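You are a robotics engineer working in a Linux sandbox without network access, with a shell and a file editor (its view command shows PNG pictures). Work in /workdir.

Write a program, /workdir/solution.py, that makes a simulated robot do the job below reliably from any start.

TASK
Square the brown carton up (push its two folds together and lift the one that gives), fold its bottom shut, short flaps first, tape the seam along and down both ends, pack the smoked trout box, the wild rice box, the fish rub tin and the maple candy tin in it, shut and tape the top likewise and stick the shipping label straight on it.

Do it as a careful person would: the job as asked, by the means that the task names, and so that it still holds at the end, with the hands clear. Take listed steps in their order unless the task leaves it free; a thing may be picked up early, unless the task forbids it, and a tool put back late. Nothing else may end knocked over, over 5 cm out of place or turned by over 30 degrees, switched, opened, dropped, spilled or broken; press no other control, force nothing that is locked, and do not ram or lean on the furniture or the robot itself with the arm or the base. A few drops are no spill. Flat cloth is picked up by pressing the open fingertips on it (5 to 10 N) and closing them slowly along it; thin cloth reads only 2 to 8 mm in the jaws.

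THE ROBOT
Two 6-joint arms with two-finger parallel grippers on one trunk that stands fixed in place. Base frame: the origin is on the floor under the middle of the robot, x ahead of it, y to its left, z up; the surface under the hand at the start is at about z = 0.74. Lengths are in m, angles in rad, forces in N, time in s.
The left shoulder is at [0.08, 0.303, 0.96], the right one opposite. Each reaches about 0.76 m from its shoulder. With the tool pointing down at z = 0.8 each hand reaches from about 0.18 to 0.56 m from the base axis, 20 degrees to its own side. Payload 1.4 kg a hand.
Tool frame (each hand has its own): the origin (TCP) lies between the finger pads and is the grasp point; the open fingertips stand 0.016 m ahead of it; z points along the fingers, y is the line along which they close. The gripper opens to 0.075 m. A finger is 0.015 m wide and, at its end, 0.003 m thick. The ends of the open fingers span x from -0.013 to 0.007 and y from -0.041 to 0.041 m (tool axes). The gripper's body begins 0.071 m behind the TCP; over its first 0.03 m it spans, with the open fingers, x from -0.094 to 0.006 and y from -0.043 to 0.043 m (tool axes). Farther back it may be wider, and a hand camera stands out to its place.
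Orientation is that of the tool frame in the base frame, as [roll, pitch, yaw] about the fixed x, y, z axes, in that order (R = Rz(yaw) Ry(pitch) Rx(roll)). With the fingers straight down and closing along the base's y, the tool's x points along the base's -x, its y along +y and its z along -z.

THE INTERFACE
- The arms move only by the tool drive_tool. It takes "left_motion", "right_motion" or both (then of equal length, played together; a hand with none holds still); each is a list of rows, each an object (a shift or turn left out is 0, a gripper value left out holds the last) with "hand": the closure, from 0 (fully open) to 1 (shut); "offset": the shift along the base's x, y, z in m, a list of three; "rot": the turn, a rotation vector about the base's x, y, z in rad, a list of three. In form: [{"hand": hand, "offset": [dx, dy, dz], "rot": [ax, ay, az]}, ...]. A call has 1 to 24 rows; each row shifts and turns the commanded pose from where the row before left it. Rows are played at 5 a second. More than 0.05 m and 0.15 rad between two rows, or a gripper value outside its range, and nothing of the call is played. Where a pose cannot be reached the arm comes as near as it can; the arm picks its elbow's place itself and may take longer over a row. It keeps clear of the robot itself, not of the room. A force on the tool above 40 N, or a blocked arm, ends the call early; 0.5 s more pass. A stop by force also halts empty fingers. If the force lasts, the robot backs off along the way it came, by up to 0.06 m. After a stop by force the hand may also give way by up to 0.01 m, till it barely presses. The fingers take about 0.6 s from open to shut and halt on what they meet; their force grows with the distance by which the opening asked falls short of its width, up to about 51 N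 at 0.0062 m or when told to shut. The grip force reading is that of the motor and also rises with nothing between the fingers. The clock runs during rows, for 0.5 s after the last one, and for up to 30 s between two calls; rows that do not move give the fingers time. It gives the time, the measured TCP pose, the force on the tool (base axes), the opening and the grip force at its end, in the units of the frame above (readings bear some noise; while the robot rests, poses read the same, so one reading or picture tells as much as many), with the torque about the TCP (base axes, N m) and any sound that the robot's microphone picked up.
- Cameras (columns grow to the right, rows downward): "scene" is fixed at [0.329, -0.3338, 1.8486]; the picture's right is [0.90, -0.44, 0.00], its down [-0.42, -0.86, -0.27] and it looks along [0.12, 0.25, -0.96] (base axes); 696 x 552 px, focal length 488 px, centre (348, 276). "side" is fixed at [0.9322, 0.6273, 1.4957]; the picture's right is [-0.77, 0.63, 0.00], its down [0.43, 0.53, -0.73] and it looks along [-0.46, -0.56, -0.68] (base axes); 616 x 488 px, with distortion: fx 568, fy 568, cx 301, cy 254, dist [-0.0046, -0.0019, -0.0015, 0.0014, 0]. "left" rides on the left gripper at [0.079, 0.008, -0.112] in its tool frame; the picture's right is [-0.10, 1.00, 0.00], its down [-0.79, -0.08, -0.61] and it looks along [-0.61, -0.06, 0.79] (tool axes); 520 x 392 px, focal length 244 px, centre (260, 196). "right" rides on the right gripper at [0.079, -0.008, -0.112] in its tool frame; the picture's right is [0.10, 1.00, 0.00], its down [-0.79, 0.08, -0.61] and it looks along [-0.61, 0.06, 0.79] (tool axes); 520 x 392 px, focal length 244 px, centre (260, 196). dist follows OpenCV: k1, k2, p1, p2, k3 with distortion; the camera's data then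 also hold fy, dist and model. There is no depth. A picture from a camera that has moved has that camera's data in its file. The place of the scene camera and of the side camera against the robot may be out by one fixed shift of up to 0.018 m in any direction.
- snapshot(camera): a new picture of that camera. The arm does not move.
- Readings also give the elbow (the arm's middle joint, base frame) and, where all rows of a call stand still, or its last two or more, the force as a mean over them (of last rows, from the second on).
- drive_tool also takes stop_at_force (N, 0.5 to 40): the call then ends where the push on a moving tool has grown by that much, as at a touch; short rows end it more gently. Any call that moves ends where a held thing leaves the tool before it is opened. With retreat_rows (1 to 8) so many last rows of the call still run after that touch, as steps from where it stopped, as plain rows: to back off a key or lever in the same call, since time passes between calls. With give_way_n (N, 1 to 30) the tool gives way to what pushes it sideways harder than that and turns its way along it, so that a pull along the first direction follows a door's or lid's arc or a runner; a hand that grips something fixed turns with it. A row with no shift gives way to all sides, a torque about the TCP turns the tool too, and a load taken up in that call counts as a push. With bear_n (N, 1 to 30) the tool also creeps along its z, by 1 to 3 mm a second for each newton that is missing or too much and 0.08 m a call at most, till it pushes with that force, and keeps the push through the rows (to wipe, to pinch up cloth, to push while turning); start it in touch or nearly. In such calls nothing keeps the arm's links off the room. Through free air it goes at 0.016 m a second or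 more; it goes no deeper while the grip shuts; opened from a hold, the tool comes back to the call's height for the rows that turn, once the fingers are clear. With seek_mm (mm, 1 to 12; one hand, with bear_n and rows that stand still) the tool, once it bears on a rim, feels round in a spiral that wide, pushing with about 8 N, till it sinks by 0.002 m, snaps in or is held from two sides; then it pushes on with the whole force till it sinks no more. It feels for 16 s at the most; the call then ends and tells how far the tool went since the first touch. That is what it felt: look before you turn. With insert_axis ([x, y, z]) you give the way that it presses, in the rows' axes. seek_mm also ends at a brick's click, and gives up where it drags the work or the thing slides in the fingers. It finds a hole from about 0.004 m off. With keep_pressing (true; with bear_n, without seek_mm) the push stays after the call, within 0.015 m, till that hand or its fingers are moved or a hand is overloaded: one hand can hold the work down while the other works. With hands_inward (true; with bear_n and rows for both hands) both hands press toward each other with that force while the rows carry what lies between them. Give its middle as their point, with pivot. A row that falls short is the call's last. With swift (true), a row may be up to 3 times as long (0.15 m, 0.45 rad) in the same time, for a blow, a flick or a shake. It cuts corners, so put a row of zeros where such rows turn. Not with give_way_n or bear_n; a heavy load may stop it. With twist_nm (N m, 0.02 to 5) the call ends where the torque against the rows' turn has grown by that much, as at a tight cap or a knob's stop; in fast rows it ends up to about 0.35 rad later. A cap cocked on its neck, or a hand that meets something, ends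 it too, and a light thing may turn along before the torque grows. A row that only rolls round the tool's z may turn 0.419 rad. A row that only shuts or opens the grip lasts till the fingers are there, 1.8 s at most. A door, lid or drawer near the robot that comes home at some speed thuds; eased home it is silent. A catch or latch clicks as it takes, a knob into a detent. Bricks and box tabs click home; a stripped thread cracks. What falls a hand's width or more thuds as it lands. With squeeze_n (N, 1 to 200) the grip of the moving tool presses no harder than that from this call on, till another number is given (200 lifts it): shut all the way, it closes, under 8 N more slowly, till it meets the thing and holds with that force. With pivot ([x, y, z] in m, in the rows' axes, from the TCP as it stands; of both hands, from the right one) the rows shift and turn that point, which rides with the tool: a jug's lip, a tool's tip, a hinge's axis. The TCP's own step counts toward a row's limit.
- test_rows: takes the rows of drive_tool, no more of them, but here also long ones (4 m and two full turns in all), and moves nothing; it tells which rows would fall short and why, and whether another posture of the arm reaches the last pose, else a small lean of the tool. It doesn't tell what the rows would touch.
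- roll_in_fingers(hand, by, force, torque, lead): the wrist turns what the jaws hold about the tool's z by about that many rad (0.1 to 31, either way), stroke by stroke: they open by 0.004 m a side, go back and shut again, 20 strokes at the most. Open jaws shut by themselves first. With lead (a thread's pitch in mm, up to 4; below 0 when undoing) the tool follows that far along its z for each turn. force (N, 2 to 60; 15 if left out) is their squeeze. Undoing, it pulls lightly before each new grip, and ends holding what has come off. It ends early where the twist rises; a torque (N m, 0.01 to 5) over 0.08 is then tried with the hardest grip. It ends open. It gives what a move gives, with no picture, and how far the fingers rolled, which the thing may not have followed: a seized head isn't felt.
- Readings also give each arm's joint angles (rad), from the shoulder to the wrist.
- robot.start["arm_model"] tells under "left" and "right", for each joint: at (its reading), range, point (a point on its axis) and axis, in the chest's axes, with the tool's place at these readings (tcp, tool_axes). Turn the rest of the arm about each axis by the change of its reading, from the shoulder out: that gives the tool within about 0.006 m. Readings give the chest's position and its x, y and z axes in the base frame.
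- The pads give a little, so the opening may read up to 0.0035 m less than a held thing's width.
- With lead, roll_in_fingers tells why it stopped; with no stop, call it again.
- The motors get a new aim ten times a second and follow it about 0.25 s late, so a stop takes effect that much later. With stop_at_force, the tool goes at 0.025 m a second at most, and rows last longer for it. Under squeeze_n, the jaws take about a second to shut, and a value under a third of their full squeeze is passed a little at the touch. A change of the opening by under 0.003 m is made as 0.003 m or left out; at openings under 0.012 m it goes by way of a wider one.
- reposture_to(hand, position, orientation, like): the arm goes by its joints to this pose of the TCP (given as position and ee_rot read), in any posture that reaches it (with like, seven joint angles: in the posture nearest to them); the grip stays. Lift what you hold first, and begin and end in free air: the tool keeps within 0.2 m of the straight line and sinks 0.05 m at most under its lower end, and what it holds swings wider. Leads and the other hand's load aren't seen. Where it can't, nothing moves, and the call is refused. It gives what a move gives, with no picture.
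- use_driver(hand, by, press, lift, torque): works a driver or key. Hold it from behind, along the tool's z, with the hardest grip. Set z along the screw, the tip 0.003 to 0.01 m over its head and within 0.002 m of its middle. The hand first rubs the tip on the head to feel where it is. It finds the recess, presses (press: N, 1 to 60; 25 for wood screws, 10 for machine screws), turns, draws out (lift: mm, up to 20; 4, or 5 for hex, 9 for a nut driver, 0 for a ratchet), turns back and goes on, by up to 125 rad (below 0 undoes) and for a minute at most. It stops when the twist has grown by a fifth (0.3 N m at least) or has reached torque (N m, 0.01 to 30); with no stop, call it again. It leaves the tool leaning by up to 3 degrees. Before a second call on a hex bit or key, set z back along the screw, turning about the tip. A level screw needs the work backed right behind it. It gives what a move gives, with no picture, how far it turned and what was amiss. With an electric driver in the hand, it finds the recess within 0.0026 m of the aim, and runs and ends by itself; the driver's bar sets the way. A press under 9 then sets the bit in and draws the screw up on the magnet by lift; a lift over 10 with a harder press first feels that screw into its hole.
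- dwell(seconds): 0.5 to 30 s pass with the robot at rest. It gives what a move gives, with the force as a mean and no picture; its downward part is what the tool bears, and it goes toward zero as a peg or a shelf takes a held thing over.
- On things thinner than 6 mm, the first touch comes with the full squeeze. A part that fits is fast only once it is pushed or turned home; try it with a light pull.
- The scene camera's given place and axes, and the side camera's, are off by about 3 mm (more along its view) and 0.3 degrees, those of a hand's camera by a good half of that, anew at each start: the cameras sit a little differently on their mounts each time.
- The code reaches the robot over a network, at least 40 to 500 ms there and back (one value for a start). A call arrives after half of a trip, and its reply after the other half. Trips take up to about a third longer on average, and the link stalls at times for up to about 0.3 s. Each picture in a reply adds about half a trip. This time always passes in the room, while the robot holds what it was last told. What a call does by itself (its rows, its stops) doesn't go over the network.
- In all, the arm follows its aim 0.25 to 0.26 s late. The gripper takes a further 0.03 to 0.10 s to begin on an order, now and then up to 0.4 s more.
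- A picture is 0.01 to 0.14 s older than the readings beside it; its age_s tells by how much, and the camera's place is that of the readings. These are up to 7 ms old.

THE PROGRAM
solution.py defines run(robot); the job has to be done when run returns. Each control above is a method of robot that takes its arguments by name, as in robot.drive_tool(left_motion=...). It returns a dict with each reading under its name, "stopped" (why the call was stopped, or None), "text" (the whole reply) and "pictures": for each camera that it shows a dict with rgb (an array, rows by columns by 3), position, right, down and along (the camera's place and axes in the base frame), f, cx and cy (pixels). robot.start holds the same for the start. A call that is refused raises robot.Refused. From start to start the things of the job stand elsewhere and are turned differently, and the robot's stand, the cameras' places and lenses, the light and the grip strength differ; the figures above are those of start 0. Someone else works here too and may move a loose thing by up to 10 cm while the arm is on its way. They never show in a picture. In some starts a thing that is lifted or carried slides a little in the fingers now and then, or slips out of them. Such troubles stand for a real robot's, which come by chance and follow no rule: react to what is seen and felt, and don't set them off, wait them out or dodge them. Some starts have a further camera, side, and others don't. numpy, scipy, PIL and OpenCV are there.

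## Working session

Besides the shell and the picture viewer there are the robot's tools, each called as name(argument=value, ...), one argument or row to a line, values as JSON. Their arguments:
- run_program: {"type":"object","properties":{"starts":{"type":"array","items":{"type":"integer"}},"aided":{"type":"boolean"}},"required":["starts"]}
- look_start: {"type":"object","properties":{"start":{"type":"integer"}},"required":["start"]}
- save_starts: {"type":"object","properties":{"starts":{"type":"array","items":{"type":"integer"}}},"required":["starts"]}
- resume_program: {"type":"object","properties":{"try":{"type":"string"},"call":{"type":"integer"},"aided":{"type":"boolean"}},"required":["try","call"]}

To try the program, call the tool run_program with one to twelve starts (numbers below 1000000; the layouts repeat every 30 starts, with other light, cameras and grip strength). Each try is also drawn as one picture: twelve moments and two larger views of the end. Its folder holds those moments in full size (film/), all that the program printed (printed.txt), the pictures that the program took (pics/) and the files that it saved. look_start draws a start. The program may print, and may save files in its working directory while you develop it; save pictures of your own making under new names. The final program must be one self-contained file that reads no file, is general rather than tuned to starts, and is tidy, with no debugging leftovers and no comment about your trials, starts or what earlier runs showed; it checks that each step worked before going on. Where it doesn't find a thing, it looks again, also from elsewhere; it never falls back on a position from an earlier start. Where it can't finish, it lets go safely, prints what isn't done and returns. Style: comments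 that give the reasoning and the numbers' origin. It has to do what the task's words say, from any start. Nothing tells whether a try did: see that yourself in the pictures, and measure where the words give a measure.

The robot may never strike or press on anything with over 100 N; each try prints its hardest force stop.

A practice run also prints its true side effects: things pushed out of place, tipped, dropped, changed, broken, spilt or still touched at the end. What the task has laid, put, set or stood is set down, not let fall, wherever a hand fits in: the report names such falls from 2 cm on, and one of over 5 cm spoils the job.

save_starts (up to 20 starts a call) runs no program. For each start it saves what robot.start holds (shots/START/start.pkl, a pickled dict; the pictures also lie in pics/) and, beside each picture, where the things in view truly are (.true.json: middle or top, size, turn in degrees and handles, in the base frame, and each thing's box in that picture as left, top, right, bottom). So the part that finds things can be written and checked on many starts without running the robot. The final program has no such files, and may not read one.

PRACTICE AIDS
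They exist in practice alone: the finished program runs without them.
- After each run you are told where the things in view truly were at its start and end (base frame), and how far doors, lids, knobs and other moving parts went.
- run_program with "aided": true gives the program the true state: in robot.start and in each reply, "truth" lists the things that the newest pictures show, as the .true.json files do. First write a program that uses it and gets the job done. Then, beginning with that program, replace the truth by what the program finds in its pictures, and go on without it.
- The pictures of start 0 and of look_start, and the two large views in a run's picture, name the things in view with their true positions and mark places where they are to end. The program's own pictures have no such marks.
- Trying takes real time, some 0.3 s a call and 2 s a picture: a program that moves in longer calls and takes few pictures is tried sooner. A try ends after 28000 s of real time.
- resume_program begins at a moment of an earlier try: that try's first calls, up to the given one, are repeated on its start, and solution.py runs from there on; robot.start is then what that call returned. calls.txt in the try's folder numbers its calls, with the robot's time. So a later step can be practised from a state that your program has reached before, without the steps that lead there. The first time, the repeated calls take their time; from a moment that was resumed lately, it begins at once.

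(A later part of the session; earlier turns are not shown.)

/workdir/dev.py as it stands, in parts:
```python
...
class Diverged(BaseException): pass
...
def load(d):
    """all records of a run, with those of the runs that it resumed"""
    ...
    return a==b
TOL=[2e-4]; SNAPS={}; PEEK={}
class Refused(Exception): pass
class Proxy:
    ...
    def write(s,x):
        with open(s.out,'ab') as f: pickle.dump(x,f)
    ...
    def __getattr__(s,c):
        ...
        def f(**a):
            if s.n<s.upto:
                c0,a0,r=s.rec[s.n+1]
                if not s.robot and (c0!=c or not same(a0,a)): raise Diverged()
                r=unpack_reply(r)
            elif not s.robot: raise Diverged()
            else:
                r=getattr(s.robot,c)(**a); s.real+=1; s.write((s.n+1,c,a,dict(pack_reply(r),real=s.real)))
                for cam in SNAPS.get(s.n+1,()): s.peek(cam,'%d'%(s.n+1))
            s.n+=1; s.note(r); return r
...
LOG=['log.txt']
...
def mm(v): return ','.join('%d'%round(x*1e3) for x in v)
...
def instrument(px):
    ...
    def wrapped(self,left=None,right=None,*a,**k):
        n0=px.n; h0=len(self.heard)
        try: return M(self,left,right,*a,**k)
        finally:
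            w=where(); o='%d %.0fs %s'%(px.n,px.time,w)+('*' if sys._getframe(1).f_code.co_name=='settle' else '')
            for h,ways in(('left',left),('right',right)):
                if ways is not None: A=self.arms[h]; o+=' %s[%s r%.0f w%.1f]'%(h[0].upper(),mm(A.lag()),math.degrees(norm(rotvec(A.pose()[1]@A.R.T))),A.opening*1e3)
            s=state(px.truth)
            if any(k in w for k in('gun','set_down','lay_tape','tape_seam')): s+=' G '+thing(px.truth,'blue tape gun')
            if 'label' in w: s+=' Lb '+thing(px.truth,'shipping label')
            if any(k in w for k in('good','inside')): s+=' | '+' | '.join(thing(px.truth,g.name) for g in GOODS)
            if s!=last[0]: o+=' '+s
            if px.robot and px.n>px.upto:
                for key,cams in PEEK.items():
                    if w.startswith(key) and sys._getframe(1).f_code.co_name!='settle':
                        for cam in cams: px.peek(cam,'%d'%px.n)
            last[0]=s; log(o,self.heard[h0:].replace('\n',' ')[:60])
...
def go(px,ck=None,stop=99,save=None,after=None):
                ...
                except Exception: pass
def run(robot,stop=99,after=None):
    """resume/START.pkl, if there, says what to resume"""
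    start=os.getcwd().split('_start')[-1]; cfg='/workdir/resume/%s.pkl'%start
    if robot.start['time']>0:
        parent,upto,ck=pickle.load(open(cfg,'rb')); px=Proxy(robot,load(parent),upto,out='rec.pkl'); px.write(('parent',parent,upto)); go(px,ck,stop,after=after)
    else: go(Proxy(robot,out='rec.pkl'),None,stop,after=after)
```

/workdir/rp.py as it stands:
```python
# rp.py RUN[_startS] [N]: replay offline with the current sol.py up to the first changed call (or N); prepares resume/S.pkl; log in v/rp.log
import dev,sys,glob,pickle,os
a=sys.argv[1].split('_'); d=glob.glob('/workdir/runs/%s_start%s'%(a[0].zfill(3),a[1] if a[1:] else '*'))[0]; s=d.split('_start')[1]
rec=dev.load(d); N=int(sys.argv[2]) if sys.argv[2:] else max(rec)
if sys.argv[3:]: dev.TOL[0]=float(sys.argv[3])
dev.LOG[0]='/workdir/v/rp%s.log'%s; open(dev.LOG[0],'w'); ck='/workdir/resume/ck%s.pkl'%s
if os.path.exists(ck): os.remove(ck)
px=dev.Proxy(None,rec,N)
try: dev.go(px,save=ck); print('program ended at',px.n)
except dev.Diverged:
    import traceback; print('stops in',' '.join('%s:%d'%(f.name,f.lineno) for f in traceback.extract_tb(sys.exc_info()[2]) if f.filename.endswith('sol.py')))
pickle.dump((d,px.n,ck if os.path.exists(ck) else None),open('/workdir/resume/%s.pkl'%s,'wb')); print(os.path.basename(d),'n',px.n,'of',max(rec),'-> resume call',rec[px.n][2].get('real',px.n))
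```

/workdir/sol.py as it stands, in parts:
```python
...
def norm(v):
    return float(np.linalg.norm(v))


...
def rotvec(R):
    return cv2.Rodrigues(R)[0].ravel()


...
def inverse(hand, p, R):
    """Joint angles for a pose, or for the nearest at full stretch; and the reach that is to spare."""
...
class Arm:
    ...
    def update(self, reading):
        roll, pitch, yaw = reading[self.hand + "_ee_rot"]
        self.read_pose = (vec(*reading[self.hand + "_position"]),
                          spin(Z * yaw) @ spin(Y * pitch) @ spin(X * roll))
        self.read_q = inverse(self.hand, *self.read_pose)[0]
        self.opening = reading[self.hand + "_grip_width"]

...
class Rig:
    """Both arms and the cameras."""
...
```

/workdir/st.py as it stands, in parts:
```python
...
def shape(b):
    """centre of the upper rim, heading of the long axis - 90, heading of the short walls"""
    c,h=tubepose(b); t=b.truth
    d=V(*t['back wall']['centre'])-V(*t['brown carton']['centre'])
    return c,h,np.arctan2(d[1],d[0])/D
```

```bash
cd /workdir; cat > st <<'E'
#!/bin/bash
# st RUN_S STEP [count] [skip]: log from a step's start
d=$(ls -d /workdir/runs/$(printf %03d $((10#${1%_*})))_start${1#*_})
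n=$(grep -h "^== $2 [a-z]" $d/log.txt | head -1 | sed 's/.*call \([0-9]*\).*/\1/'); m=$(grep -h "^== $(($2+1)) [a-z]" $d/log.txt | head -1 | sed 's/.*call \([0-9]*\).*/\1/')
W=${W:-140} ./lg $1 $((n+1+${4:-0})) $([ -n "$3" ] && echo $((n+$3+${4:-0})) || echo ${m:-99999}) | sed 's/ [a-z_]*_\([a-z]*\):/ \1:/; s/ t90 / /; s/ T\[[^]]*\]//'
E
chmod +x st; ./st 84_2 4; ./st 84_2 5
```

```text
183 flaps:1455 R[-2,0,0 r1 w37.7] 
184 = fit_carton (414,34 h0.8 (1.41 -3.75 0.625 -0.938 -7.5) 0.89) T 
185 flaps:1458 L[0,2,-3 r0 w59.8] R[1,1,2 r1 w59.7] c 418,35,871 h0.8 w82 B[0 -0 0 -3] 
186 flaps:1459 L[0,2,0 r0 w59.8] R[-1,1,3 r1 w59.7] 
188 = still_there True 
189 flaps:1462 L[1,1,1 r0 w59.8] R[-1,-1,-1 r0 w59.7] 
190 flaps:1463 L[0,2,1 r0 w2.6] R[-1,-2,-2 r0 w2.6] c 418,34,871 h0.8 w83 B[1 0 0 -3] 
191 flaps:1466 L[-1,4,0 r1 w2.6] R[-5,-2,-3 r1 w2.6] c 451,-102,874 h4.1 w92 B[0 1 0 -3] 
192 flaps:1467 L[-1,4,1 r1 w2.6] R[-4,-2,-2 r0 w2.6] c 452,-102,871 h4.4 w92 B[1 0 0 -3] 
195 flaps:1493 L[1,1,0 r0 w2.6] R[3,0,0 r1 w54.6] c 454,-108,873 h4.9 w90 B[-4 1 0 -3] 
197 flaps:1494 R[6,-4,3 r2 w54.2] c 456,-105,871 h5.4 w89 B[-5 118 0 -3] 
198 flaps:1495 R[-1,-3,2 r1 w75.0] c 456,-106,871 h5.1 w90 B[-5 66 0 -3] 
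200 flaps:1497 R[0,0,1 r1 w75.0] c 456,-106,871 h5.1 w90 B[-5 123 0 -3] 
202 flaps:1498 R[-1,-2,-1 r0 w23.1] c 456,-104,871 h4.9 w90 B[-5 155 1 -3] 
203 flaps:1507 L[0,5,-2 r1 w54.7] c 456,-104,871 h5.1 w90 B[-1 155 1 -3] 
205 flaps:1508 L[2,6,5 r1 w54.6] c 456,-102,871 h5.1 w92 B[130 155 2 -3] 
206 flaps:1509 L[0,7,-4 r1 w34.8] c 456,-102,871 h5.1 w92 B[75 155 1 -3] 
208 flaps:1511 L[-4,4,1 r1 w34.8] c 456,-102,871 h5.1 w92 B[103 155 3 -3] 
209 flaps:1512 R[-2,1,-1 r0 w69.9] c 456,-102,871 h5.1 w92 B[103 94 3 -3] 
210 held:1518 R[0,0,1 r1 w69.9] c 456,-102,871 h5.1 w92 B[104 94 3 -3] 
211 = fit_carton (452,-104 h4.8 (5 -5.56 94.1 95.6 2) 0.877) T c 456,-102,871 h5.1 w92 B[104 94 3 -3]
213 flap:1530 R[0,2,0 r0 w54.7] c 456,-102,871 h4.9 w92 B[104 94 3 -3] 
215 flap:1532 R[7,0,2 r2 w55.1] c 454,-104,871 h4.1 w92 B[104 94 3 1] 
216 flap:1536 L[2,5,-1 r2 w35.0] R[-1,-1,-5 r1 w50.3] c 451,-105,872 h3.6 w92 B[104 94 6 16] 
217 flap:1536 L[2,5,-1 r2 w35.4] R[-7,-1,-7 r3 w50.5] c 451,-106,872 h3.6 w92 B[104 94 5 25] 
218 flap:1536 L[2,5,-1 r2 w35.4] R[-3,-2,-8 r2 w50.7] c 450,-106,871 h2.3 w92 B[105 94 5 45] 
219 flap:1536 L[1,5,-1 r2 w35.0] R[3,-2,-7 r1 w50.3] c 448,-108,871 h2.3 w92 B[105 94 4 69] 
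220 flap:1536 L[1,4,0 r1 w34.8] R[11,-1,3 r3 w50.0] c 450,-108,871 h2.3 w92 B[106 94 3 91] 
221 flap:1537 R[11,0,3 r3 w50.0] 
222 flap:1538 R[-2,0,1 r0 w50.0] c 450,-108,871 h2.3 w92 B[106 94 3 51] 
224 held:1518 R[-2,2,-1 r0 w50.0] c 450,-108,871 h2.1 w92 B[106 94 3 51] 
225 = fit_carton (447,-108 h1.8 (3.44 54.3 94.8 95.9 2.5) 0.87) T B[106 94 3 51]
227 flap:1549 R[1,2,1 r1] B[106 94 3 51] 
228 flap:1550 R[6,0,2 r2] B[106 94 3 56] 
229 flap:1551 L[-1,6,-1 r2 w59.8] B[89 94 1 56] 
230 flap:1556 L[-1,6,-1 r2 w60.2] R[0,0,0 r0] B[89 94 9 61] 
231 flap:1556 L[-1,6,-2 r1 w60.4] R[0,0,0 r0] B[89 94 17 61] 
232 flap:1556 L[2,6,-4 r2 w60.4] R[0,0,0 r0] B[89 94 34 61] 
233 flap:1556 L[5,5,-13 r1 w60.0] R[-1,0,0 r0] B[89 94 61 61] 
234 flap:1556 L[-1,4,-16 r1 w59.8] R[-3,0,0 r1] B[89 94 78 61] 
235 flap:1556 L[-2,8,-12 r1 w59.8] R[-3,-1,-1 r0] B[90 94 90 62] 
236 flap:1556 L[-2,8,7 r2 w59.7] R[0,0,-1 r0] B[90 94 90 62] 
237 flap:1558 L[-2,7,7 r1 w59.7] 
238 flap:1559 L[-2,6,-1 r2 w59.8] R[0,0,-6 r1] B[89 94 52 51] 
240 held:1518 R[-1,0,-1 r0] 
241 = fit_carton (444,-108 h0.5 (58.5 54.3 94.2 94.4 2.5) 0.798) T B[89 94 52 51]
242 seam:1571 L[-2,6,-7 r1 w54.9] 
245 seam:1573 L[-2,2,10 r2 w54.6] B[90 94 90 89] 
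== 5 tape its bottom (call 245, 498 s)
246 = fit_carton (442,-110 h1.1 () 0.803) T B[90 94 90 89]
247 = spot_gun 270,-253 h-80.6 T -
249 gun:1110 R[1,-1,-1 r0 w54.6] c 446,-108,871 h0.3 w92 B[90 94 90 90] G 274,-250,769 y-80 t0 
250 = still_there True 
251 gun:1113 R[-1,-1,-1 r1 w54.6] B[90 94 90 90] G 274,-250,769 y-80 t0 
252 gun:1115 R[-1,-1,-2 r1 w21.9] B[90 94 90 90] G 271,-250,769 y-80 t0 
253 gun:1119 R[-3,-2,-1 r1 w21.9] B[90 94 90 90] G 265,-252,910 y-79 t1 
255 seam:1667 R[0,0,1 r0 w21.9] B[90 94 90 90] G 438,-334,1100 y57 t92 
256 tape:1624 R[1,-1,0 r1 w21.9] c 446,-108,871 h0.3 w92 B[90 94 90 90] G 438,-302,1101 y62 t92 
257 tape:1626 R[0,-1,2 r1 w21.9] c 446,-108,871 h0.3 w92 B[90 94 90 90] G 436,-281,1103 y59 t92 
258 tape:1628 R[0,0,2 r1 w21.9] c 446,-108,871 h0.3 w92 B[90 94 90 90] G 436,-280,1104 y56 t92 
259 tape:1628 R[0,0,6 r2 w21.9] B[90 94 90 90] G 434,-280,1135 y48 t93 heard: rip
260 tape:1628 R[-1,22,18 r7 w21.9] B[90 94 90 90] G 431,-261,1170 y63 t95 heard: rip
261 tape:1630 R[0,5,11 r3 w21.9] B[90 94 90 90] G 430,-247,1179 y-29 t94 
262 tape:1631 R[0,0,-2 r0 w21.9] B[90 94 90 90] G 432,-219,1186 y-80 t92 
263 tape:1632 R[0,-1,-2 r0 w21.9] B[90 94 90 90] G 432,-176,1181 y-83 t91 
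264 tape:1634 R[0,-2,-3 r1 w21.9] B[91 94 90 90] G 433,-175,1171 y-88 
265 tape:1634 R[0,-4,-3 r1 w21.9] B[91 94 90 90] G 434,-154,1170 y-89 heard: rip
266 tape:1634 R[0,-3,-3 r2 w21.9] B[91 94 90 90] G 433,-122,1170 y-89 heard: rip
268 tape:1637 L[0,6,-3 r2] c 446,-108,871 h0.3 w92 B[90 94 90 90] G 434,-121,1170 y-89 t90 
269 tape:1638 R[-1,-2,-5 r0 w21.9] c 446,-108,871 h0.3 w92 B[90 94 90 90] G 431,15,1151 y-88 t90 heard: rip, rip
270 tape:1639 R[-1,0,-5 r1 w21.9] B[90 94 90 90] G 430,158,1099 y-88 heard: rip, rip
271 tape:1640 R[-1,0,3 r1 w21.9] B[90 94 90 90] G 427,206,1081 y-88 t91 
272 tape:1641 R[-2,-2,3 r1 w21.9] G 428,263,991 y-89 
273 tape:1642 R[-2,-2,4 r0 w21.9] G 429,265,950 y-89 
274 tape:1643 L[-1,5,-2 r2] c 446,-108,871 h0.3 w92 B[90 94 90 90] G 429,265,950 y-89 t90 
276 tape:1645 L[1,2,7 r1] c 448,-108,871 h0.0 w92 B[90 94 90 90] G 429,265,950 y-89 t90 
277 tape:1646 R[-1,-2,-13 r2 w21.9] c 448,-108,871 h0.0 w92 B[90 94 90 90] G 428,255,929 y-89 t90 
278 tape:1647 R[4,-5,-9 r2 w21.9] c 448,-108,871 h0.0 w92 B[90 94 90 90] G 431,251,934 y-89 t90 
279 tape:1648 R[3,-6,-3 r1 w21.8] c 448,-108,871 h0.0 w92 B[90 94 90 90] G 432,251,907 y-90 t90 
280 tape:1649 R[1,-4,2 r1 w21.8] c 448,-108,871 h0.3 w92 B[90 94 90 90] G 433,255,913 y-90 t90 
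282 tape:1650 L[-2,10,-2 r2] G 433,255,913 y-89 
283 tape:1654 R[1,-1,-6 r0 w21.8] G 429,217,1008 y-88 
284 tape:1654 R[1,0,-5 r0 w21.8] B[90 94 90 90] G 430,151,1076 y-87 t91 
285 tape:1654 R[-2,-1,2 r1 w21.8] B[90 94 90 90] G 428,187,1085 y-88 t91 heard: snap
286 tape:1654 R[-1,-1,4 r1 w21.8] B[90 94 90 90] G 428,236,1089 y-87 t91 
287 seam:1669 R[-2,-1,-1 r0 w21.8] B[90 94 90 90] G 435,-351,1118 y-85 t92 
288 down:1142 R[-3,0,0 r1 w21.8] B[- 94 90 90] G 271,-254,802 y-80 t1 
290 down:1144 R[-1,-5,0 r1 w21.8] B[- 94 90 90] G 273,-258,770 y-80 t1 
291 down:1145 R[-1,-5,0 r1 w21.8] B[- 94 90 90] G 273,-258,769 y-80 t1 
292 down:1145 R[-1,-5,0 r1 w54.7] B[- 94 90 90] G 272,-258,769 y-80 t0 
293 down:1146 R[-2,-4,0 r1 w54.7] B[90 94 90 90] G 272,-258,769 y-80 t0 
== END 293 597.4
```

```bash
cd /workdir && ./st 84_21 4 | head -42; echo; ./st 84_23 5 | tail -8; echo; ./lg 84_10 40 | tail -12; echo; W=250 ./lg 84_8 54 | tail -9
```

```text
165 flaps:1455 R[0,-1,0 r1 w37.5] 
166 = fit_carton (421,25 h1.5 (-0.625 1.72 1.56 -1.41 -8.25) 0.698) T 
167 flaps:1458 L[1,2,-2 r0 w59.6] R[0,-1,0 r1 w59.6] c 420,27,871 h1.3 w82 B[0 0 -0 -3] 
168 flaps:1459 L[0,1,-4 r1 w59.6] R[0,0,1 r0 w59.6] 
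171 = still_there True 
172 flaps:1462 L[0,0,2 r1 w59.6] R[1,1,-4 r0 w59.6] 
173 flaps:1463 L[0,2,1 r1 w2.5] R[1,0,-5 r1 w2.5] c 420,25,871 h1.3 w82 B[1 1 -0 -3] 
174 flaps:1466 L[-2,2,0 r0 w2.5] R[0,-1,-5 r1 w2.5] c 446,-105,873 h5.4 w91 B[1 0 -0 -3] 
175 flaps:1467 L[-2,1,3 r1 w2.5] R[0,-1,-4 r0 w2.5] c 447,-104,872 h5.1 w91 B[0 0 -0 -3] 
178 flaps:1493 L[3,-1,2 r1 w2.5] R[1,-1,3 r0 w55.2] c 450,-110,874 h3.8 w91 B[-5 1 -0 -3] 
180 flaps:1494 R[4,-3,-1 r1 w55.2] c 451,-108,871 h4.6 w90 B[-6 122 -0 -3] 
181 flaps:1495 R[-1,-1,1 r0 w75.0] c 451,-108,871 h4.6 w90 B[-6 68 -0 -3] 
182 flaps:1497 R[1,-3,1 r1 w75.0] c 451,-108,871 h4.6 w90 B[-6 125 0 -3] 
183 flaps:1498 R[0,-3,1 r1 w21.8] c 450,-106,871 h3.8 w92 B[-5 156 1 -3] 
184 flaps:1507 L[-1,1,-1 r1 w55.4] c 450,-106,871 h3.8 w92 B[-1 156 1 -3] 
186 flaps:1508 L[3,4,8 r1 w55.2] c 452,-110,871 h3.3 w92 B[134 156 2 -3] 
187 flaps:1509 L[-1,3,-4 r0 w35.3] c 453,-110,871 h3.6 w92 B[78 156 2 -3] 
189 flaps:1511 L[-3,1,-3 r1 w35.6] c 453,-110,871 h3.6 w92 B[112 156 2 -] 
190 flaps:1512 R[0,-1,-3 r1 w70.0] c 453,-110,871 h3.6 w92 B[112 94 2 -3] 
191 held:1518 R[1,-2,-1 r1 w70.0] 
192 = fit_carton (452,-108 h3.7 (2.97 -5.09 97.8 105 3.75) 0.806) T c 453,-110,871 h3.6 w92 B[112 94 2 -3]
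194 flap:1530 R[0,0,0 r1 w54.9] 
195 flap:1532 R[6,-1,-2 r1 w54.9] c 450,-110,872 h3.3 w92 B[112 94 2 1] 
196 flap:1536 L[0,2,-3 r1 w35.8] R[-4,-2,-8 r2 w50.4] c 446,-111,873 h2.3 t89 w92 B[112 94 3 14] 
197 flap:1536 L[0,3,-4 r1 w35.8] R[-9,-2,-11 r3 w50.7] c 446,-111,872 h2.3 t89 w92 B[112 94 3 24] 
198 flap:1536 L[-2,2,-4 r1 w36.1] R[4,-4,-6 r1 w50.7] c 442,-114,871 h0.8 w92 B[112 94 2 28] 
199 flap:1536 L[-2,2,-4 r1 w35.8] R[20,-3,9 r7 w50.7] c 441,-114,871 h0.5 w92 B[113 94 2 31] 
200 flap:1536 L[-4,2,-3 r1 w35.6] R[40,-4,23 r13 w50.4] c 440,-114,871 h0.3 w92 B[113 94 1 26] 
201 flap:1537 R[40,-4,23 r13 w50.4] 
202 flap:1538 R[1,-6,-4 r2 w50.1] c 438,-119,872 h-2.6 t89 w92 B[116 94 -1 13] 
204 held:1518 R[-1,0,0 r1 w50.1] c 440,-119,871 h-2.6 w92 B[116 94 -1 13] 
205 = fit_carton (441,-119 h-1.9 (-1.25 15.6 102 111 7) 0.798) T B[116 94 -1 13]
207 flap:1549 R[0,0,2 r1] B[116 94 -1 13] 
208 flap:1550 R[26,-1,55 r11] B[114 94 -2 26] 
209 flap:1551 L[0,2,-1 r0 w60.5] B[81 94 -1 28] 
210 flap:1556 L[23,2,6 r5 w60.5] R[0,2,29 r3] B[86 94 -0 52] 
211 flap:1556 L[22,2,5 r5 w60.5] R[0,2,28 r3] B[86 94 5 53] 
212 flap:1556 L[20,0,5 r4 w60.8] R[2,2,28 r3] B[86 94 11 54] 
213 flap:1556 L[-1,0,-11 r1 w60.8] R[1,3,28 r4] B[86 94 7 54] 
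214 flap:1556 L[-12,3,-15 r4 w61.3] R[2,3,28 r4] B[86 94 4 54] 
215 flap:1556 L[-19,2,0 r4 w61.9] R[3,3,27 r4] B[86 94 5 54] 
216 flap:1556 L[-15,0,20 r2 w61.9] R[11,2,26 r5] B[86 94 4 54] 

219 gun:1113 R[0,-2,0 r0 w54.6] B[90 94 90 90] G 251,-189,769 y-79 t0 
220 gun:1115 R[-1,-2,0 r0 w21.8] B[90 94 90 90] G 252,-189,769 y-79 t0 
221 gun:1119 R[-3,-4,1 r1 w21.8] c 441,-108,871 h-4.6 w92 B[90 94 90 90] G 246,-194,911 y-79 t0 
223 seam:1667 R[1,-2,-2 r1 w21.8] B[90 94 90 90] G 420,-334,1103 y46 t92 
224 tape:1624 R[2,-2,-1 r0 w21.8] c 441,-108,871 h-4.6 w92 B[90 94 90 90] G 422,-302,1105 y49 t92 
226 tape:1626 R[-1,0,1 r1 w21.8] c 441,-108,871 h-4.6 w92 B[90 94 90 90] G 420,-278,1108 y41 t93 
227 tape:1628 R[0,0,0 r0 w21.8] c 442,-113,871 h-5.1 w92 B[90 94 83 82] G 423,-278,1077 y178 t86 heard: rip, snap
== 227 FAILED an arm stopped (stopped in row 4 (right hand): the arm was blocked; the commanded pose is now the measured one) @tape_bottom:1

== 0 lay the tape gun ready (call 43, 98 s)
44 = spot_gun 455,-258 h3.0 T -
45 take_gun:1110 R[-1,-1,1 r0 w55.1] G 455,-256,769 y3 t0 
46 = still_there True 
47 take_gun:1113 R[1,0,0 r0 w55.1] 
48 take_gun:1115 R[1,0,0 r0 w21.9] 
49 take_gun:1119 R[-1,-1,-5 r1 w21.9] G 450,-257,906 y4 t1 
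50 set_down:1142 R[-3,-3,2 r1 w21.9] G 518,-318,807 y-69 t6 
53 set_down:1144 R[7,-5,11 r2 w21.9] G 529,-322,784 y-69 t4 
54 set_down:1145 R[7,-5,5 r3 w21.9] G 527,-322,775 y-69 t2 
55 set_down:1145 R[0,0,0 r0 w54.8] G 525,-321,769 y-69 t0 
== 55 FAILED an arm stopped (out of reach) @lay_gun_ready:1162 move_gun:1152 set_down:1145 let_go:1136

58 = spot_good 353,340 h151.1 smoke T 355,341,754 y151 t0
58 = spot_good 299,181 h-7.5 wild T 301,182,758 y172 t0
58 = spot_good 453,207 h1.5 fish T 456,207,759 y-176 t0
58 = spot_good 537,137 h12.4 maple T 538,138,759 y142 t0
59 take_good:1177 L[1,-1,0 r0 w75.0] c 342,-105,746 h-29.1 t-1 w2 | 355,341,754 y151 t0 | 301,182,758 y172 t0 | 456,207,759 y-176 t0 | 538,138,759 y142 t0 
60 = still_there True 
61 take_good:1180 L[0,0,21 r0 w74.7] c 342,-105,746 h-29.1 t-1 w2 | 355,341,754 y151 t0 | 351,218,758 y170 t0 | 456,207,759 y-176 t0 | 538,138,759 y142 t0 
65 take_good:1182 L[0,0,0 r0] c 342,-105,746 h-29.1 t-1 w2 | 355,341,754 y151 t0 | 351,225,758 y170 t0 | 456,207,759 y-176 t0 | 538,138,759 y142 t0 
== 65 FAILED an arm stopped (stopped in row 1 (left hand): the force on the tool passed its limit at 40 N (the readings are from after the stop); the commanded pose is now the measured one) @clear_table:1221 set_goods_aside:1214 take_good:1182
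```

```bash
cd /workdir && ./py - <<'E'
s=open('dev.py').read()
s=s.replace("""A.opening*1e3)
""","""A.opening*1e3)+(' LEAD%d/%d'%(norm(A.sent[0]-A.read_pose[0])*1e3,math.degrees(norm(rotvec(A.sent[1]@A.read_pose[1].T)))) if norm(A.sent[0]-A.read_pose[0])>.065 else '')
""")
open('dev.py','w').write(s)
E
for s in 2 19 23; do ./py rp.py 84_$s >/dev/null; grep LEAD v/rp$s.log | sed 's/ [cBG][ \[].*//; s/ [0-9]*s / /' | cut -c1-90; echo; done; ./py - <<'E'
import dev
r=dev.load('runs/084_start23'); print(r[227][2]['text'][:900])
r=dev.load('runs/084_start10'); print(r[55][1]); print(r[55][2]['text'][:900])
E
```

```text
150 open_folds:1315 L[-1,2,0 r1 w0.0] LEAD77/18 R[6,3,8 r1 w13.6] LEAD79/19 
231 fold_near_flap:1556 L[-1,6,-2 r1 w60.4] R[0,0,0 r0 w0.0] LEAD65/14 
232 fold_near_flap:1556 L[2,6,-4 r2 w60.4] R[0,0,0 r0 w0.0] LEAD76/17 
233 fold_near_flap:1556 L[5,5,-13 r1 w60.0] R[-1,0,0 r0 w0.0] LEAD69/15 
236 fold_near_flap:1556 L[-2,8,7 r2 w59.7] LEAD87/16 R[0,0,-1 r0 w0.0] 
237 fold_near_flap:1558 L[-2,7,7 r1 w59.7] LEAD88/16 
245 hold_seam:1573 L[-2,2,10 r2 w54.6] LEAD92/18 
258 lay_tape:1628 R[0,0,2 r1 w21.9] LEAD68/16
259 lay_tape:1628 R[0,0,6 r2 w21.9] LEAD71/16 
276 lay_tape:1645 L[1,2,7 r1 w0.0] LEAD90/15
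293 turn_over:1710 L[278,-149,99 r94 w0.0] LEAD329/95 R[117,272,-59 r175 w54.7] LEAD247/14

98 open_folds:1315 L[-1,-2,0 r1 w0.0] LEAD77/18 R[7,5,10 r1 w13.8] LEAD77/17
182 fold_near_flap:1556 L[3,3,-4 r1 w60.8] R[-2,-4,-2 r1 w0.0] LEAD74/16
183 fold_near_flap:1556 L[5,2,-10 r1 w60.5] R[-3,-4,-3 r1 w0.0] LEAD67/14
186 fold_near_flap:1556 L[-3,3,4 r1 w60.2] LEAD86/14 R[-1,-2,-3 r1 w0.0]
187 fold_near_flap:1558 L[-3,3,4 r1 w60.2] LEAD86/14 
194 hold_seam:1573 L[1,0,7 r1 w55.0] LEAD90/16 
207 lay_tape:1628 R[1,4,-1 r1 w21.8] LEAD76/17
208 lay_tape:1628 R[1,3,5 r2 w21.8] LEAD74/17 
226 lay_tape:1645 L[1,-1,4 r1 w0.0] LEAD89/16 
244 turn_over:1710 L[280,-157,98 r94 w0.0] LEAD340/96 R[97,252,-58 r155 w54.7] LEAD264/149

116 open_folds:1315 L[-1,-1,0 r0 w0.0] LEAD77/17 R[5,6,9 r2 w13.7] LEAD76/17
198 fold_near_flap:1556 L[3,5,-3 r1 w60.3] R[-4,-1,-4 r1 w0.0] LEAD71/16
202 fold_near_flap:1556 L[-3,3,7 r1 w59.6] LEAD89/15 R[-3,-2,-4 r1 w0.0]
203 fold_near_flap:1558 L[-2,4,8 r1 w59.6] LEAD89/15
211 hold_seam:1573 L[-3,-1,9 r1 w54.6] LEAD92/17

time: 429.7
left_position: [0.4488, -0.0327, 0.9471]
left_ee_rot: [-3.121, 0.738, 1.505]
left_contact_force: [0.1, 1.3, 2.3]
left_wrist_torque: [-0.01, 0.02, 0.02]
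left_grip_width: 0.055
left_grasp_force: 1.8
left_joint angles: [0.569, 0.703, 0.0, 1.08, 0.965, 0.929, -0.944]
left_elbow: [0.221, 0.197, 1.1612]
right_position: [0.4093, -0.2746, 1.0399]
right_ee_rot: [1.651, 1.506, 1.587]
right_contact_force: [-1.0, 0.5, -2.1]
right_wrist_torque: [0.01, 0.01, -0.04]
right_grip_width: 0.0218
right_grasp_force: 55.2
right_joint angles: [0.18, -0.557, 0.0, 2.772, -0.639, 1.815, 0.065]
right_elbow: [-0.057, -0.3209, 1.1839]
right joints allow a turn about the tool's z of: [1.92, -2.094]
chest position: [0.0001, 0.0, 0.9601]
chest axes: [[1.0, 0.0, 0.0], [0.0, 1.0, 0.0], [0.0, 0.0, 1.0]]
heard: rip, snap
stops so far: 1
stopped in row 4 (right hand): the arm was blocked; the commanded pose is no
{'right_motion': [{'offset': [0.0, 0.0, 0.0], 'rot': [0.0, 0.0, 0.0], 'hand': 0.2666666666666666}]}
time: 123.1
left_position: [0.1601, 0.5831, 1.0035]
left_ee_rot: [-3.135, 0.009, -1.834]
left_contact_force: [-0.8, -1.2, -1.2]
left_mean force: [0.05, -1.02, -0.43]
left_wrist_torque: [0.01, 0.01, 0.01]
left_grip_width: 0.0
left_grasp_force: 39.6
left_joint angles: [-1.244, 0.276, 0.0, 1.417, 1.442, 1.564, 0.065]
left_elbow: [0.0889, 0.3869, 1.214]
right_position: [0.5384, -0.3533, 0.7779]
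right_ee_rot: [3.1, 0.299, 1.939]
right_contact_force: [-0.3, -0.4, 0.8]
right_mean force: [0.26, 0.08, -0.51]
right_wrist_torque: [0.01, 0.0, 0.02]
right_grip_width: 0.0548
right_grasp_force: 0.1
right_joint angles: [-0.105, 0.904, 0.0, 1.316, 0.742, 1.815, 1.07]
right_elbow: [0.2859, -0.324, 1.123]
right hand out of reach, approached as far as the arm can: row 1 (row 1: the arm can't take that pose from this posture; short by 0.0 m and 0.052 rad)
right joints allow a turn about the tool's z of: [0.8
```

```bash
cd /workdir && ./st 84_19 4 | grep -A9 'flap:1532' | cut -c1-120; ./st 84_23 4 | grep -A9 'flap:1532' | cut -c1-120; ./py rp.py 84_21 195; cat > solution.py <<'E'
import sys; sys.path.insert(0,'/workdir')
import dev
dev.SNAPS.update({198:('side','right','left','scene'),199:('side','right','left','scene')})
def run(robot): dev.run(robot,99,last=199)
E
./py - <<'E'
s=open('dev.py').read()
s=s.replace("def run(robot,stop=99,after=None):","def run(robot,stop=99,after=None,last=1e9):\n    LAST[0]=last\n    try: run1(robot,stop,after)\n    except Diverged: pass\ndef run1(robot,stop,after):")
s=s.replace("TOL=[2e-4];","LAST=[1e9]; TOL=[2e-4];").replace("elif not s.robot: raise Diverged()","elif not s.robot or s.n>=LAST[0]: raise Diverged()")
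open('dev.py','w').write(s)
E
```

```text
165 flap:1532 R[4,2,3 r1 w54.7] c 450,-110,871 h3.8 w90 B[114 96 2 -0] 
166 flap:1536 L[-2,4,-5 r1 w35.5] R[-7,1,-4 r2 w49.9] c 440,-111,871 h0.8 w92 B[113 96 2 12] 
167 flap:1536 L[-2,4,-6 r1 w35.8] R[-12,2,-6 r4 w50.2] c 440,-111,871 h0.8 w92 B[113 96 2 22] 
168 flap:1536 L[-2,4,-6 r1 w35.8] R[-3,2,-4 r1 w50.2] c 439,-112,871 h0.5 w92 B[113 96 2 34] 
169 flap:1536 L[-2,3,-5 r1 w35.5] R[1,3,2 r2 w50.2] c 438,-113,871 h-0.3 w92 B[113 96 2 55] 
170 flap:1536 L[-3,2,-5 r1 w35.5] R[11,-1,3 r3 w49.6] c 438,-113,871 h-0.3 w92 B[113 96 2 91] 
171 flap:1537 R[11,-1,3 r3 w49.6] c 439,-113,871 h0.0 w92 B[113 96 2 91] 
172 flap:1538 R[0,-2,-3 r0 w49.6] c 439,-113,871 h0.0 w92 B[113 96 2 52] 
174 held:1518 R[0,-1,0 r1 w49.6] c 440,-113,871 h-0.3 w92 B[113 96 2 52] 
175 = fit_carton (440,-113 h-0.6 (2.03 55.9 94.5 94.8 3.25) 0.882) T c 440,-113,871 h-0.3 w92 B[113 96 2 52]
181 flap:1532 R[3,-2,-1 r0 w54.6] c 444,-108,871 h3.6 w91 B[109 95 1 -0] 
182 flap:1536 L[-2,3,-1 r0 w35.1] R[-6,-1,-8 r3 w50.0] c 442,-110,872 h2.3 w92 B[109 95 1 14] 
183 flap:1536 L[-2,2,-2 r1 w35.3] R[-10,0,-10 r4 w50.2] c 442,-110,872 h2.3 w92 B[109 95 1 23] 
184 flap:1536 L[-2,2,-2 r1 w35.3] R[0,0,-7 r1 w50.4] c 440,-112,871 h1.3 w92 B[109 95 1 33] 
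185 flap:1536 L[-3,2,-1 r1 w35.1] R[9,0,4 r3 w50.2] c 438,-112,871 h0.8 w92 B[110 95 1 46] 
186 flap:1536 L[-3,1,-1 r1 w34.9] R[12,0,1 r3 w49.8] c 439,-112,871 h0.5 w92 B[110 95 1 91] 
187 flap:1537 R[12,0,1 r3 w49.8] 
188 flap:1538 R[0,-1,1 r1 w49.8] c 439,-112,871 h0.5 w92 B[110 95 1 51] 
190 held:1518 R[-1,0,-2 r1 w49.8] c 440,-112,871 h0.8 w92 B[110 95 1 51] 
191 = fit_carton (444,-111 h0.5 (-2.19 55.7 97.8 101 4.25) 0.869) T c 440,-112,871 h0.8 w92 B[110 95 1 51]
stops in shut_bottom:1676 fold_shut:1581 fold_far_flap:1536 move:298 play:316 call:271
084_start21 n 195 of 271 -> resume call 195
```

resume_program(
  try="084_start21",
  call=195,
  aided=true,
)

```text
start 21: the program ran to its end; ended at 388 s after 12 calls; force stops 0; side effects: post carton is still touched; post carton left bottom is still touched; post carton back bottom is still touched; post carton front bottom is still touched; picture: runs/085_start21/film.png
truly, at the start (base frame, m): brown carton middle [0.421, 0.097, 0.742], turned 12.0 degrees; smoked trout box middle [0.334, 0.402, 0.754], turned -85.0 degrees; brown carton inside top [0.431, 0.054, 0.823], turned 12.0 degrees; wild rice box middle [0.565, 0.547, 0.758], turned -126.0 degrees; fish rub tin middle [0.673, 0.361, 0.759], turned -155.0 degrees; maple candy tin middle [0.482, 0.426, 0.759], turned 100.0 degrees; shipping label middle [0.437, -0.432, 0.815], turned -69.0 degrees; brown carton left bottom flap middle [0.411, 0.005, 0.748], turned to 0.0 degrees (shut 90.0, open 0.0); brown carton left wall middle [0.392, 0.091, 0.748], turned to 2.0 degrees (shut 90.0, open 0.0); brown carton front bottom flap middle [0.441, 0.008, 0.742], turned to 0.0 degrees (shut 90.0, open 0.0); brown carton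 left top flap middle [0.373, 0.176, 0.748], turned to 0.0 degrees (shut 90.0, open 0.0); brown carton front top flap middle [0.402, 0.186, 0.742], turned to 0.0 degrees (shut 90.0, open 0.0); blue tape gun middle [0.527, -0.189, 0.769], turned 24.0 degrees; brown carton back top flap middle [0.558, 0.22, 0.751], turned to 0.0 degrees (shut 90.0, open 0.0); brown carton right top flap middle [0.588, 0.223, 0.745], turned to -0.0 degrees (shut 90.0, open 0.0); brown carton back bottom flap middle [0.597, 0.042, 0.751], turned to 0.0 degrees (shut 90.0, open 0.0)
truly, at the end (base frame, m): brown carton middle [0.36, -0.118, 0.871], turned -89.0 degrees; smoked trout box middle [0.334, 0.402, 0.754], turned -85.0 degrees; brown carton inside top [0.441, -0.117, 0.916], turned -89.0 degrees; wild rice box middle [0.423, 0.521, 0.758], turned 180.0 degrees; fish rub tin middle [0.437, 0.343, 0.759], turned -119.0 degrees; maple candy tin middle [0.482, 0.426, 0.759], turned 100.0 degrees; shipping label middle [0.437, -0.432, 0.815], turned -69.0 degrees; brown carton back bottom flap middle [0.499, -0.109, 0.955], turned to 36.8 degrees (shut 90.0, open 0.0); brown carton left bottom flap middle [0.442, -0.039, 0.903], turned to 112.4 degrees (shut 90.0, open 0.0); brown carton right bottom flap middle [0.441, -0.185, 0.915], turned to 94.1 degrees (shut 90.0, open 0.0); brown carton left wall middle [0.44, -0.002, 0.871], turned to 92.3 degrees (shut 90.0, open 0.0); brown carton front bottom flap middle [0.361, -0.118, 0.963], turned to 1.5 degrees (shut 90.0, open 0.0); brown carton back wall middle [0.523, -0.109, 0.871], turned to 87.7 degrees (shut 90.0, open 0.0); brown carton left top flap middle [0.44, -0.002, 0.784], turned to 0.0 degrees (shut 90.0, open 0.0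); brown carton front top flap middle [0.363, -0.118, 0.78], turned to 4.2 degrees (shut 90.0, open 0.0); brown carton back top flap middle [0.523, -0.109, 0.78], turned to 0.2 degrees (shut 90.0, open 0.0)
truly, parts that move: brown carton left bottom flap turns from 90 (shut) to 0 (open) degrees: 0 at the start, -5.7 to 133.8 on the way, 112.4 at the end; brown carton left wall turns from 90 (shut) to 0 (open) degrees: 2 at the start, 2 to 135 on the way, 92.3 at the end; brown carton front bottom flap turns from 90 (shut) to 0 (open) degrees: 0 at the start, 0 to 3.2 on the way, 1.5 at the end; brown carton left top flap turns from 90 (shut) to 0 (open) degrees: 0 at the start, 0 to 0 on the way, 0 at the end; brown carton front top flap turns from 90 (shut) to 0 (open) degrees: 0 at the start, 0 to 4.9 on the way, 4.2 at the end; brown carton back top flap turns from 90 (shut) to 0 (open) degrees: 0 at the start, 0 to 1.5 on the way, 0.2 at the end; brown carton right top flap turns from 90 (shut) to 0 (open) degrees: -0 at the start, -0.1 to -0 on the way, 0 at the end; brown carton back bottom flap turns from 90 (shut) to 0 (open) degrees: 0 at the start, -19.7 to 36.8 on the way, 36.8 at the end
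```

```bash
cd /workdir && ./lg 85_21 196 | cut -c1-130; ./py - <<'E'
import cv2,numpy as np
d='runs/085_start21/peek_199_'
a=[cv2.imread(d+c+'.png') for c in('right','left','scene')]
s=a[2]; print(s.shape)
import os
ims=[a[0],a[1],cv2.resize(s[s.shape[0]//2-100:s.shape[0]//2+96,s.shape[1]//2-170:s.shape[1]//2+90],(520,392),interpolation=cv2.INTER_CUBIC)]
ims=[cv2.resize(i,(520,392)) for i in ims]
cv2.imwrite('v/m.png',np.hstack(ims)); print(os.path.exists(d+'side.png'))
E
```

```text
196 fold_far_flap:1536 L[0,2,-3 r1 w35.8] R[-3,-2,-9 r2 w50.4] B[112 - 3 14] T[0 0 2 0] 
197 fold_far_flap:1536 L[1,2,-4 r1 w35.8] R[-9,-2,-12 r3 w50.7] B[112 - 2 24] T[0 0 2 0] 
198 fold_far_flap:1536 L[-1,2,-3 r1 w35.8] R[4,-2,-7 r1 w50.7] B[112 - 2 31] T[0 0 4 0] 
199 fold_far_flap:1536 L[-2,2,-3 r1 w35.8] R[17,-2,7 r6 w50.7] LEAD67/17 B[112 94 2 37] T[0 - 4 0] 
199 fold_far_flap:1536 L[0,2,-3 r1 w35.8] R[25,-1,37 r14 w50.7] LEAD85/21 
(552, 696, 3)
True
```

View /workdir/v/m.png

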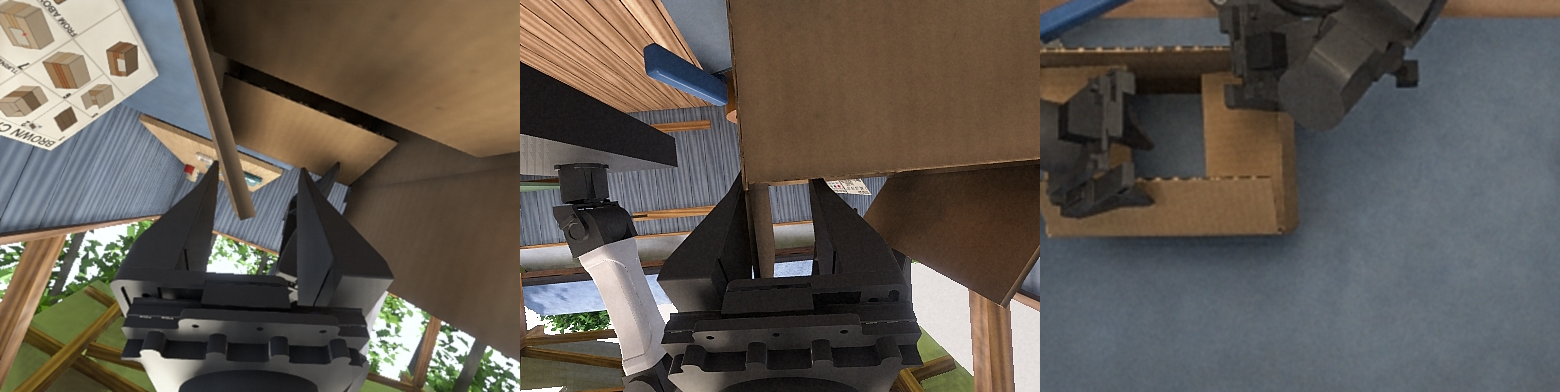

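```bash
cd /workdir && cat > ld.py <<'E'
import dev,sol,sys,glob
from sol import *
a=sys.argv[1].split('_'); d=glob.glob('/workdir/runs/%s_start%s'%(a[0].zfill(3),a[1]))[0]; rec=dev.load(d); dev.LOG[0]='/dev/null'; dev.TOL[0]=9; n0,n1=int(sys.argv[2]),int(sys.argv[3]); hand=sys.argv[4]
C=Rig.call
def call(self,c,**k):
    A=self.arms[hand]; n=self.robot.n+1; before=A.read_pose; q0=A.read_q
    r=C(self,c,**k)
    if n0<=n<=n1 and c=='drive_tool':
        qs=inverse(hand,*A.sent)[0]
        print(n,'sent-before',dev.mm(A.sent[0]-before[0]),'%d'%(norm(A.sent[0]-before[0])*1e3),'sent-after %d'%(norm(A.sent[0]-A.read_pose[0])*1e3),'q',np.degrees(A.read_q).round(0),'lead',np.degrees(qs-A.read_q).round(1),'F',r[hand+'_contact_force'])
    return r
Rig.call=call
try: dev.go(dev.Proxy(None,rec,n1))
except dev.Diverged: pass
E
./py ld.py 84_23 224 227 right; ./py ld.py 84_19 205 209 right;  ./py ld.py 84_2 256 260 right; ./py - <<'E'
import dev
r=dev.load('runs/084_start23'); print(r[227][2]['text'][880:1300]); print(r[227][1])
for j in r[0][2]['arm_model']['right']['joints'] if 'joints' in r[0][2]['arm_model']['right'] else r[0][2]['arm_model']['right']: print(j if isinstance(j,str) else j.get('range'))
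E
```

```text
224 sent-before 3,36,45 57 sent-after 42 q [  2. -33.  68. -41.  -5.   5.] lead [ 1.1 -1.1 -1.7 -5.3 -1.5  0.1] F [-3.3, -1.2, -5.3]
225 sent-before -5,3,42 42 sent-after 38 q [  3. -34.  68. -41.  -7.   5.] lead [ 0.6 -1.9 -0.6 -5.4 -0.5 -0.4] F [4.4, -0.5, -4.2]
226 sent-before 2,24,43 49 sent-after 43 q [ 10. -32.  68. -42. -14.   4.] lead [ 0.2 -0.8 -1.8 -5.8 -0.1 -0.3] F [-3.3, -2.7, -5.7]
227 sent-before -6,43,73 84 sent-after 113 q [ 10. -32.  69. -37. -14.   4.] lead [  2.2  -1.7  -3.3 -15.3   7.9  10.3] F [-1.0, 0.5, -2.1]
205 sent-before 9,4,42 43 sent-after 44 q [  1. -28.  67. -41.  -4.   4.] lead [ 0.5  0.2 -2.2 -6.4 -0.3 -0.7] F [-4.1, -1.9, -5.4]
206 sent-before 7,25,43 50 sent-after 47 q [  7. -27.  66. -41. -10.   4.] lead [ 0.3 -0.3 -2.2 -6.4 -0.4 -0.6] F [-4.5, -1.6, -4.7]
207 sent-before 2,45,71 83 sent-after 76 q [  7. -27.  66. -42.  -8.   5.] lead [ 2.2 -0.9 -2.7 -8.9  6.3  8.3] F [-3.2, -7.4, -7.9]
208 sent-before -5,38,97 104 sent-after 74 q [  7. -31.  61. -34.  -8.   5.] lead [ 2.2 -1.6 -2.8 -6.8  6.3  8.4] F [0.1, -6.1, -7.6]
209 sent-before -7,38,87 95 sent-after 47 q [  9. -33.  56. -29.  -3.  12.] lead [ 0.9 -0.8 -2.2 -5.4  0.5  1.3] F [0.8, -1.5, -8.1]
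256 sent-before 0,34,43 54 sent-after 41 q [ -2. -22.  65. -45.   4.   2.] lead [ 0.7 -2.  -1.  -4.9 -1.1 -0.3] F [2.7, -0.8, -4.1]
257 sent-before 2,24,40 46 sent-after 38 q [  4. -23.  65. -44.  -2.   2.] lead [ 0.6 -0.8 -1.3 -5.5 -0.8 -0.2] F [-0.8, -1.4, -2.7]
258 sent-before -4,47,55 71 sent-after 68 q [  4. -23.  65. -45.  -1.   3.] lead [ 2.4 -1.2 -1.8 -7.3  6.8  9.2] F [0.4, -6.9, -3.3]
259 sent-before -7,42,89 99 sent-after 71 q [  4. -27.  60. -36.  -1.   3.] lead [ 2.4 -1.4 -2.3 -6.9  6.7  9.2] F [1.0, -6.1, -8.9]
260 sent-before -9,41,81 91 sent-after 50 q [  6. -29.  55. -31.   1.   7.] lead [ 0.7 -1.1 -1.4 -6.2  4.3  4.9] F [-0.1, 1.1, -6.5]
commanded pose is now the measured one
{'right_motion': [{'offset': [-0.0006150933804361935, 0.010592094747067404, 0.00728212254578553], 'rot': [0.0368782105704213, -0.026752376692079832, 0.05362573642532216]}, {'offset': [-0.0012816186951406516, 0.010536344960484001, 0.007318533458145815], 'rot': [0.03605748046454103, -0.025123082399795455, 0.05443468354791129]}, {'offset': [-0.0019450509885667877, 0.010448083317750073, 0.007325271192051508], 'rot': [0.0351400907802917, -0.023513373099753182, 0.05521626610985139]}, {'offset': [-0.0026021733778578415, 0.010327858008910784, 0.007302442547875154], 'rot': [0.034127705822667484, -0.021926975289941347, 0.055966275511572586]}]}
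at
range
point
axis
slides
tcp
tool_axes
```

```bash
cd /workdir && ./py ld.py 84_21 199 201 right;  ./py ld.py 84_21 208 212 right; ./py ld.py 84_21 208 225 left | tail -12; grep -h -B0 "blocked" runs/0[67]*/printed.txt runs/0[67]*/log.txt 2>/dev/null | cut -c1-200 | head
```

```text
199 sent-before -58,-6,-44 73 sent-after 71 q [ 12.  19.   3.  44.  46. -82.] lead [ 0.9  3.6  1.6 11.8  0.3  2.7] F [1.6, -0.9, 6.1]
200 sent-before -41,-18,-77 89 sent-after 82 q [ 11.  24.  -2.  47.  46. -83.] lead [ 0.4  5.2  2.7  9.6 -3.1  2.6] F [-0.3, -0.2, 13.4]
201 sent-before -53,-16,-61 82 sent-after 82 q [ 11.  24.  -2.  47.  46. -83.] lead [ 0.5  5.2  2.7  9.6 -3.2  2.6] F [-1.6, 0.3, 13.4]
208 sent-before 21,1,-125 127 sent-after 60 q [  8.  23.   2.  22.  41. -81.] lead [ 1.1  3.5  1.8  4.8 -1.3  1. ] F [0.5, -2.5, 12.8]
209 sent-before -26,2,-54 60 sent-after 58 q [  8.  23.   3.  22.  41. -81.] lead [ 1.1  3.5  1.5  5.  -1.4  0.9] F [1.6, -1.1, 10.4]
210 sent-before -61,4,-83 103 sent-after 63 q [  9.  24.   4.  28.  41. -80.] lead [ 1.   3.9  2.2  4.9 -0.7  1.6] F [-0.9, -1.8, 10.0]
211 sent-before -56,2,-68 88 sent-after 85 q [  9.  24.   4.  28.  41. -80.] lead [ 1.3  4.6  2.8  9.  -0.1  1.8] F [0.4, -1.2, 12.9]
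212 sent-before -65,2,-72 97 sent-after 97 q [  9.  24.   4.  27.  41. -80.] lead [ 1.5  4.8  3.  11.5  0.1  2.1] F [-1.2, -1.4, 12.1]
212 sent-before 25,7,-10 28 sent-after 21 q [-40.  24.  -9.  31. -24.  50.] lead [ 0.4  0.8  0.6 -2.5  4.8  1.2] F [-3.4, 0.6, 4.1]
213 sent-before 10,17,-37 41 sent-after 30 q [-42.  23.  -2.  25. -21.  52.] lead [ 1.   1.2  0.9 -1.4  5.6  1.8] F [-0.7, -2.4, 6.8]
214 sent-before 12,29,-55 63 sent-after 49 q [-42.  23.   0.  24. -21.  53.] lead [ 1.3  3.   2.2 -0.7  5.4  1.4] F [-4.8, -1.3, 12.9]
215 sent-before -1,30,-69 75 sent-after 74 q [-41.  23.   1.  23. -22.  54.] lead [1.4 5.6 2.4 2.2 3.4 0.5] F [-8.9, 2.6, 16.6]
216 sent-before -12,32,-91 96 sent-after 98 q [-41.  23.   3.  20. -23.  55.] lead [ 0.7  7.   3.3  4.4  2.3 -0.5] F [-5.6, 2.6, 20.0]
217 sent-before -20,34,-91 98 sent-after 98 q [-41.  23.   3.  19. -23.  55.] lead [ 0.7  7.   3.3  4.5  2.3 -0.6] F [-5.0, 2.9, 20.2]
218 sent-before 5,-1,96 96 sent-after 3 q [-38.  33. -39.  58. -30.  50.] lead [ 0.   2.2 -3.6  2.3 -0.5 -0.6] F [-5.6, 3.3, -3.4]
219 sent-before 1,-3,-1 3 sent-after 2 q [-38.  33. -39.  58. -30.  50.] lead [ 0.   2.1 -3.4  2.2 -0.5 -0.7] F [-4.1, 1.5, -1.6]
221 sent-before 29,43,-69 86 sent-after 5 q [-30.  52. -61.  83. -38.  67.] lead [-0.2  2.5 -4.3  1.4 -0.3 -0.2] F [-4.9, 1.9, -1.9]
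222 sent-before -5,-5,-10 12 sent-after 5 q [-31.  55. -65.  85. -37.  67.] lead [-0.6  0.9 -1.   0.4  0.1 -0.7] F [-3.3, 1.6, -0.2]
223 sent-before 1,-11,0 10 sent-after 7 q [-31.  55. -63.  83. -38.  67.] lead [-0.4  1.1 -3.   1.5 -0.5  0. ] F [-6.3, 3.4, -2.4]
224 sent-before 2,20,-133 134 sent-after 20 q [-31.  66. -61.  80. -32.  67.] lead [ 0.   3.7 -3.2  3.4  1.1 -0.5] F [-0.8, -0.7, 2.3]
  >> ['stopped in row 10 (left hand): the arm was blocked (hand on something outside); the commanded pose is now the measured one']
--
  >> ['stopped in row 2 (left hand): the arm was blocked (hand on something outside); the commanded pose is now the measured one']
```

```bash
cd /workdir && grep -h "blocked" runs/*/printed.txt runs/*/log.txt 2>/dev/null | sed 's/.*stopped in/stopped in/' | cut -c1-110 | sort | uniq -c; cat > solution.py <<'E'
import sys; sys.path.insert(0,'/workdir')
import dev,numpy as np,cv2
def run(robot):
    rows=dev.load('/workdir/runs/084_start23')[227][1]['right_motion']; p0=np.array(robot.start['right_position'])
    def peek(c,n): cv2.imwrite('peek_%s_%s.png'%(n,c),np.asarray(robot.snapshot(camera=c)['pictures'][c]['rgb'])[...,::-1])
    peek('scene','0'); peek('right','0')
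    for k,row in enumerate(rows):
        r=robot.drive_tool(right_motion=[row]); print(k,dev.mm(r['right_position']-p0),r['stopped'],r['right_contact_force'],[l for l in r['text'].splitlines() if 'heard' in l])
        if k>=2: peek('right',str(k))
    peek('scene','4')
E
```

```text
      1 stopped in row 10 (left hand): the arm was blocked (hand on something outside); the commanded pose is now the 
      2 stopped in row 2 (left hand): the arm was blocked (arm near the other arm); the commanded pose is now the meas
      3 stopped in row 2 (left hand): the arm was blocked (hand on something outside); the commanded pose is now the m
      1 stopped in row 2 (right hand): the arm was blocked; the commanded pose is now the measured one']
      2 stopped in row 4 (right hand): the arm was blocked; the commanded pose is now the measured one) @tape_bottom:1
      2 stopped in row 5 (right hand): the arm was blocked; the commanded pose is now the measured one
      2 stopped in row 5 (right hand): the arm was blocked; the commanded pose is now the measured one']
```

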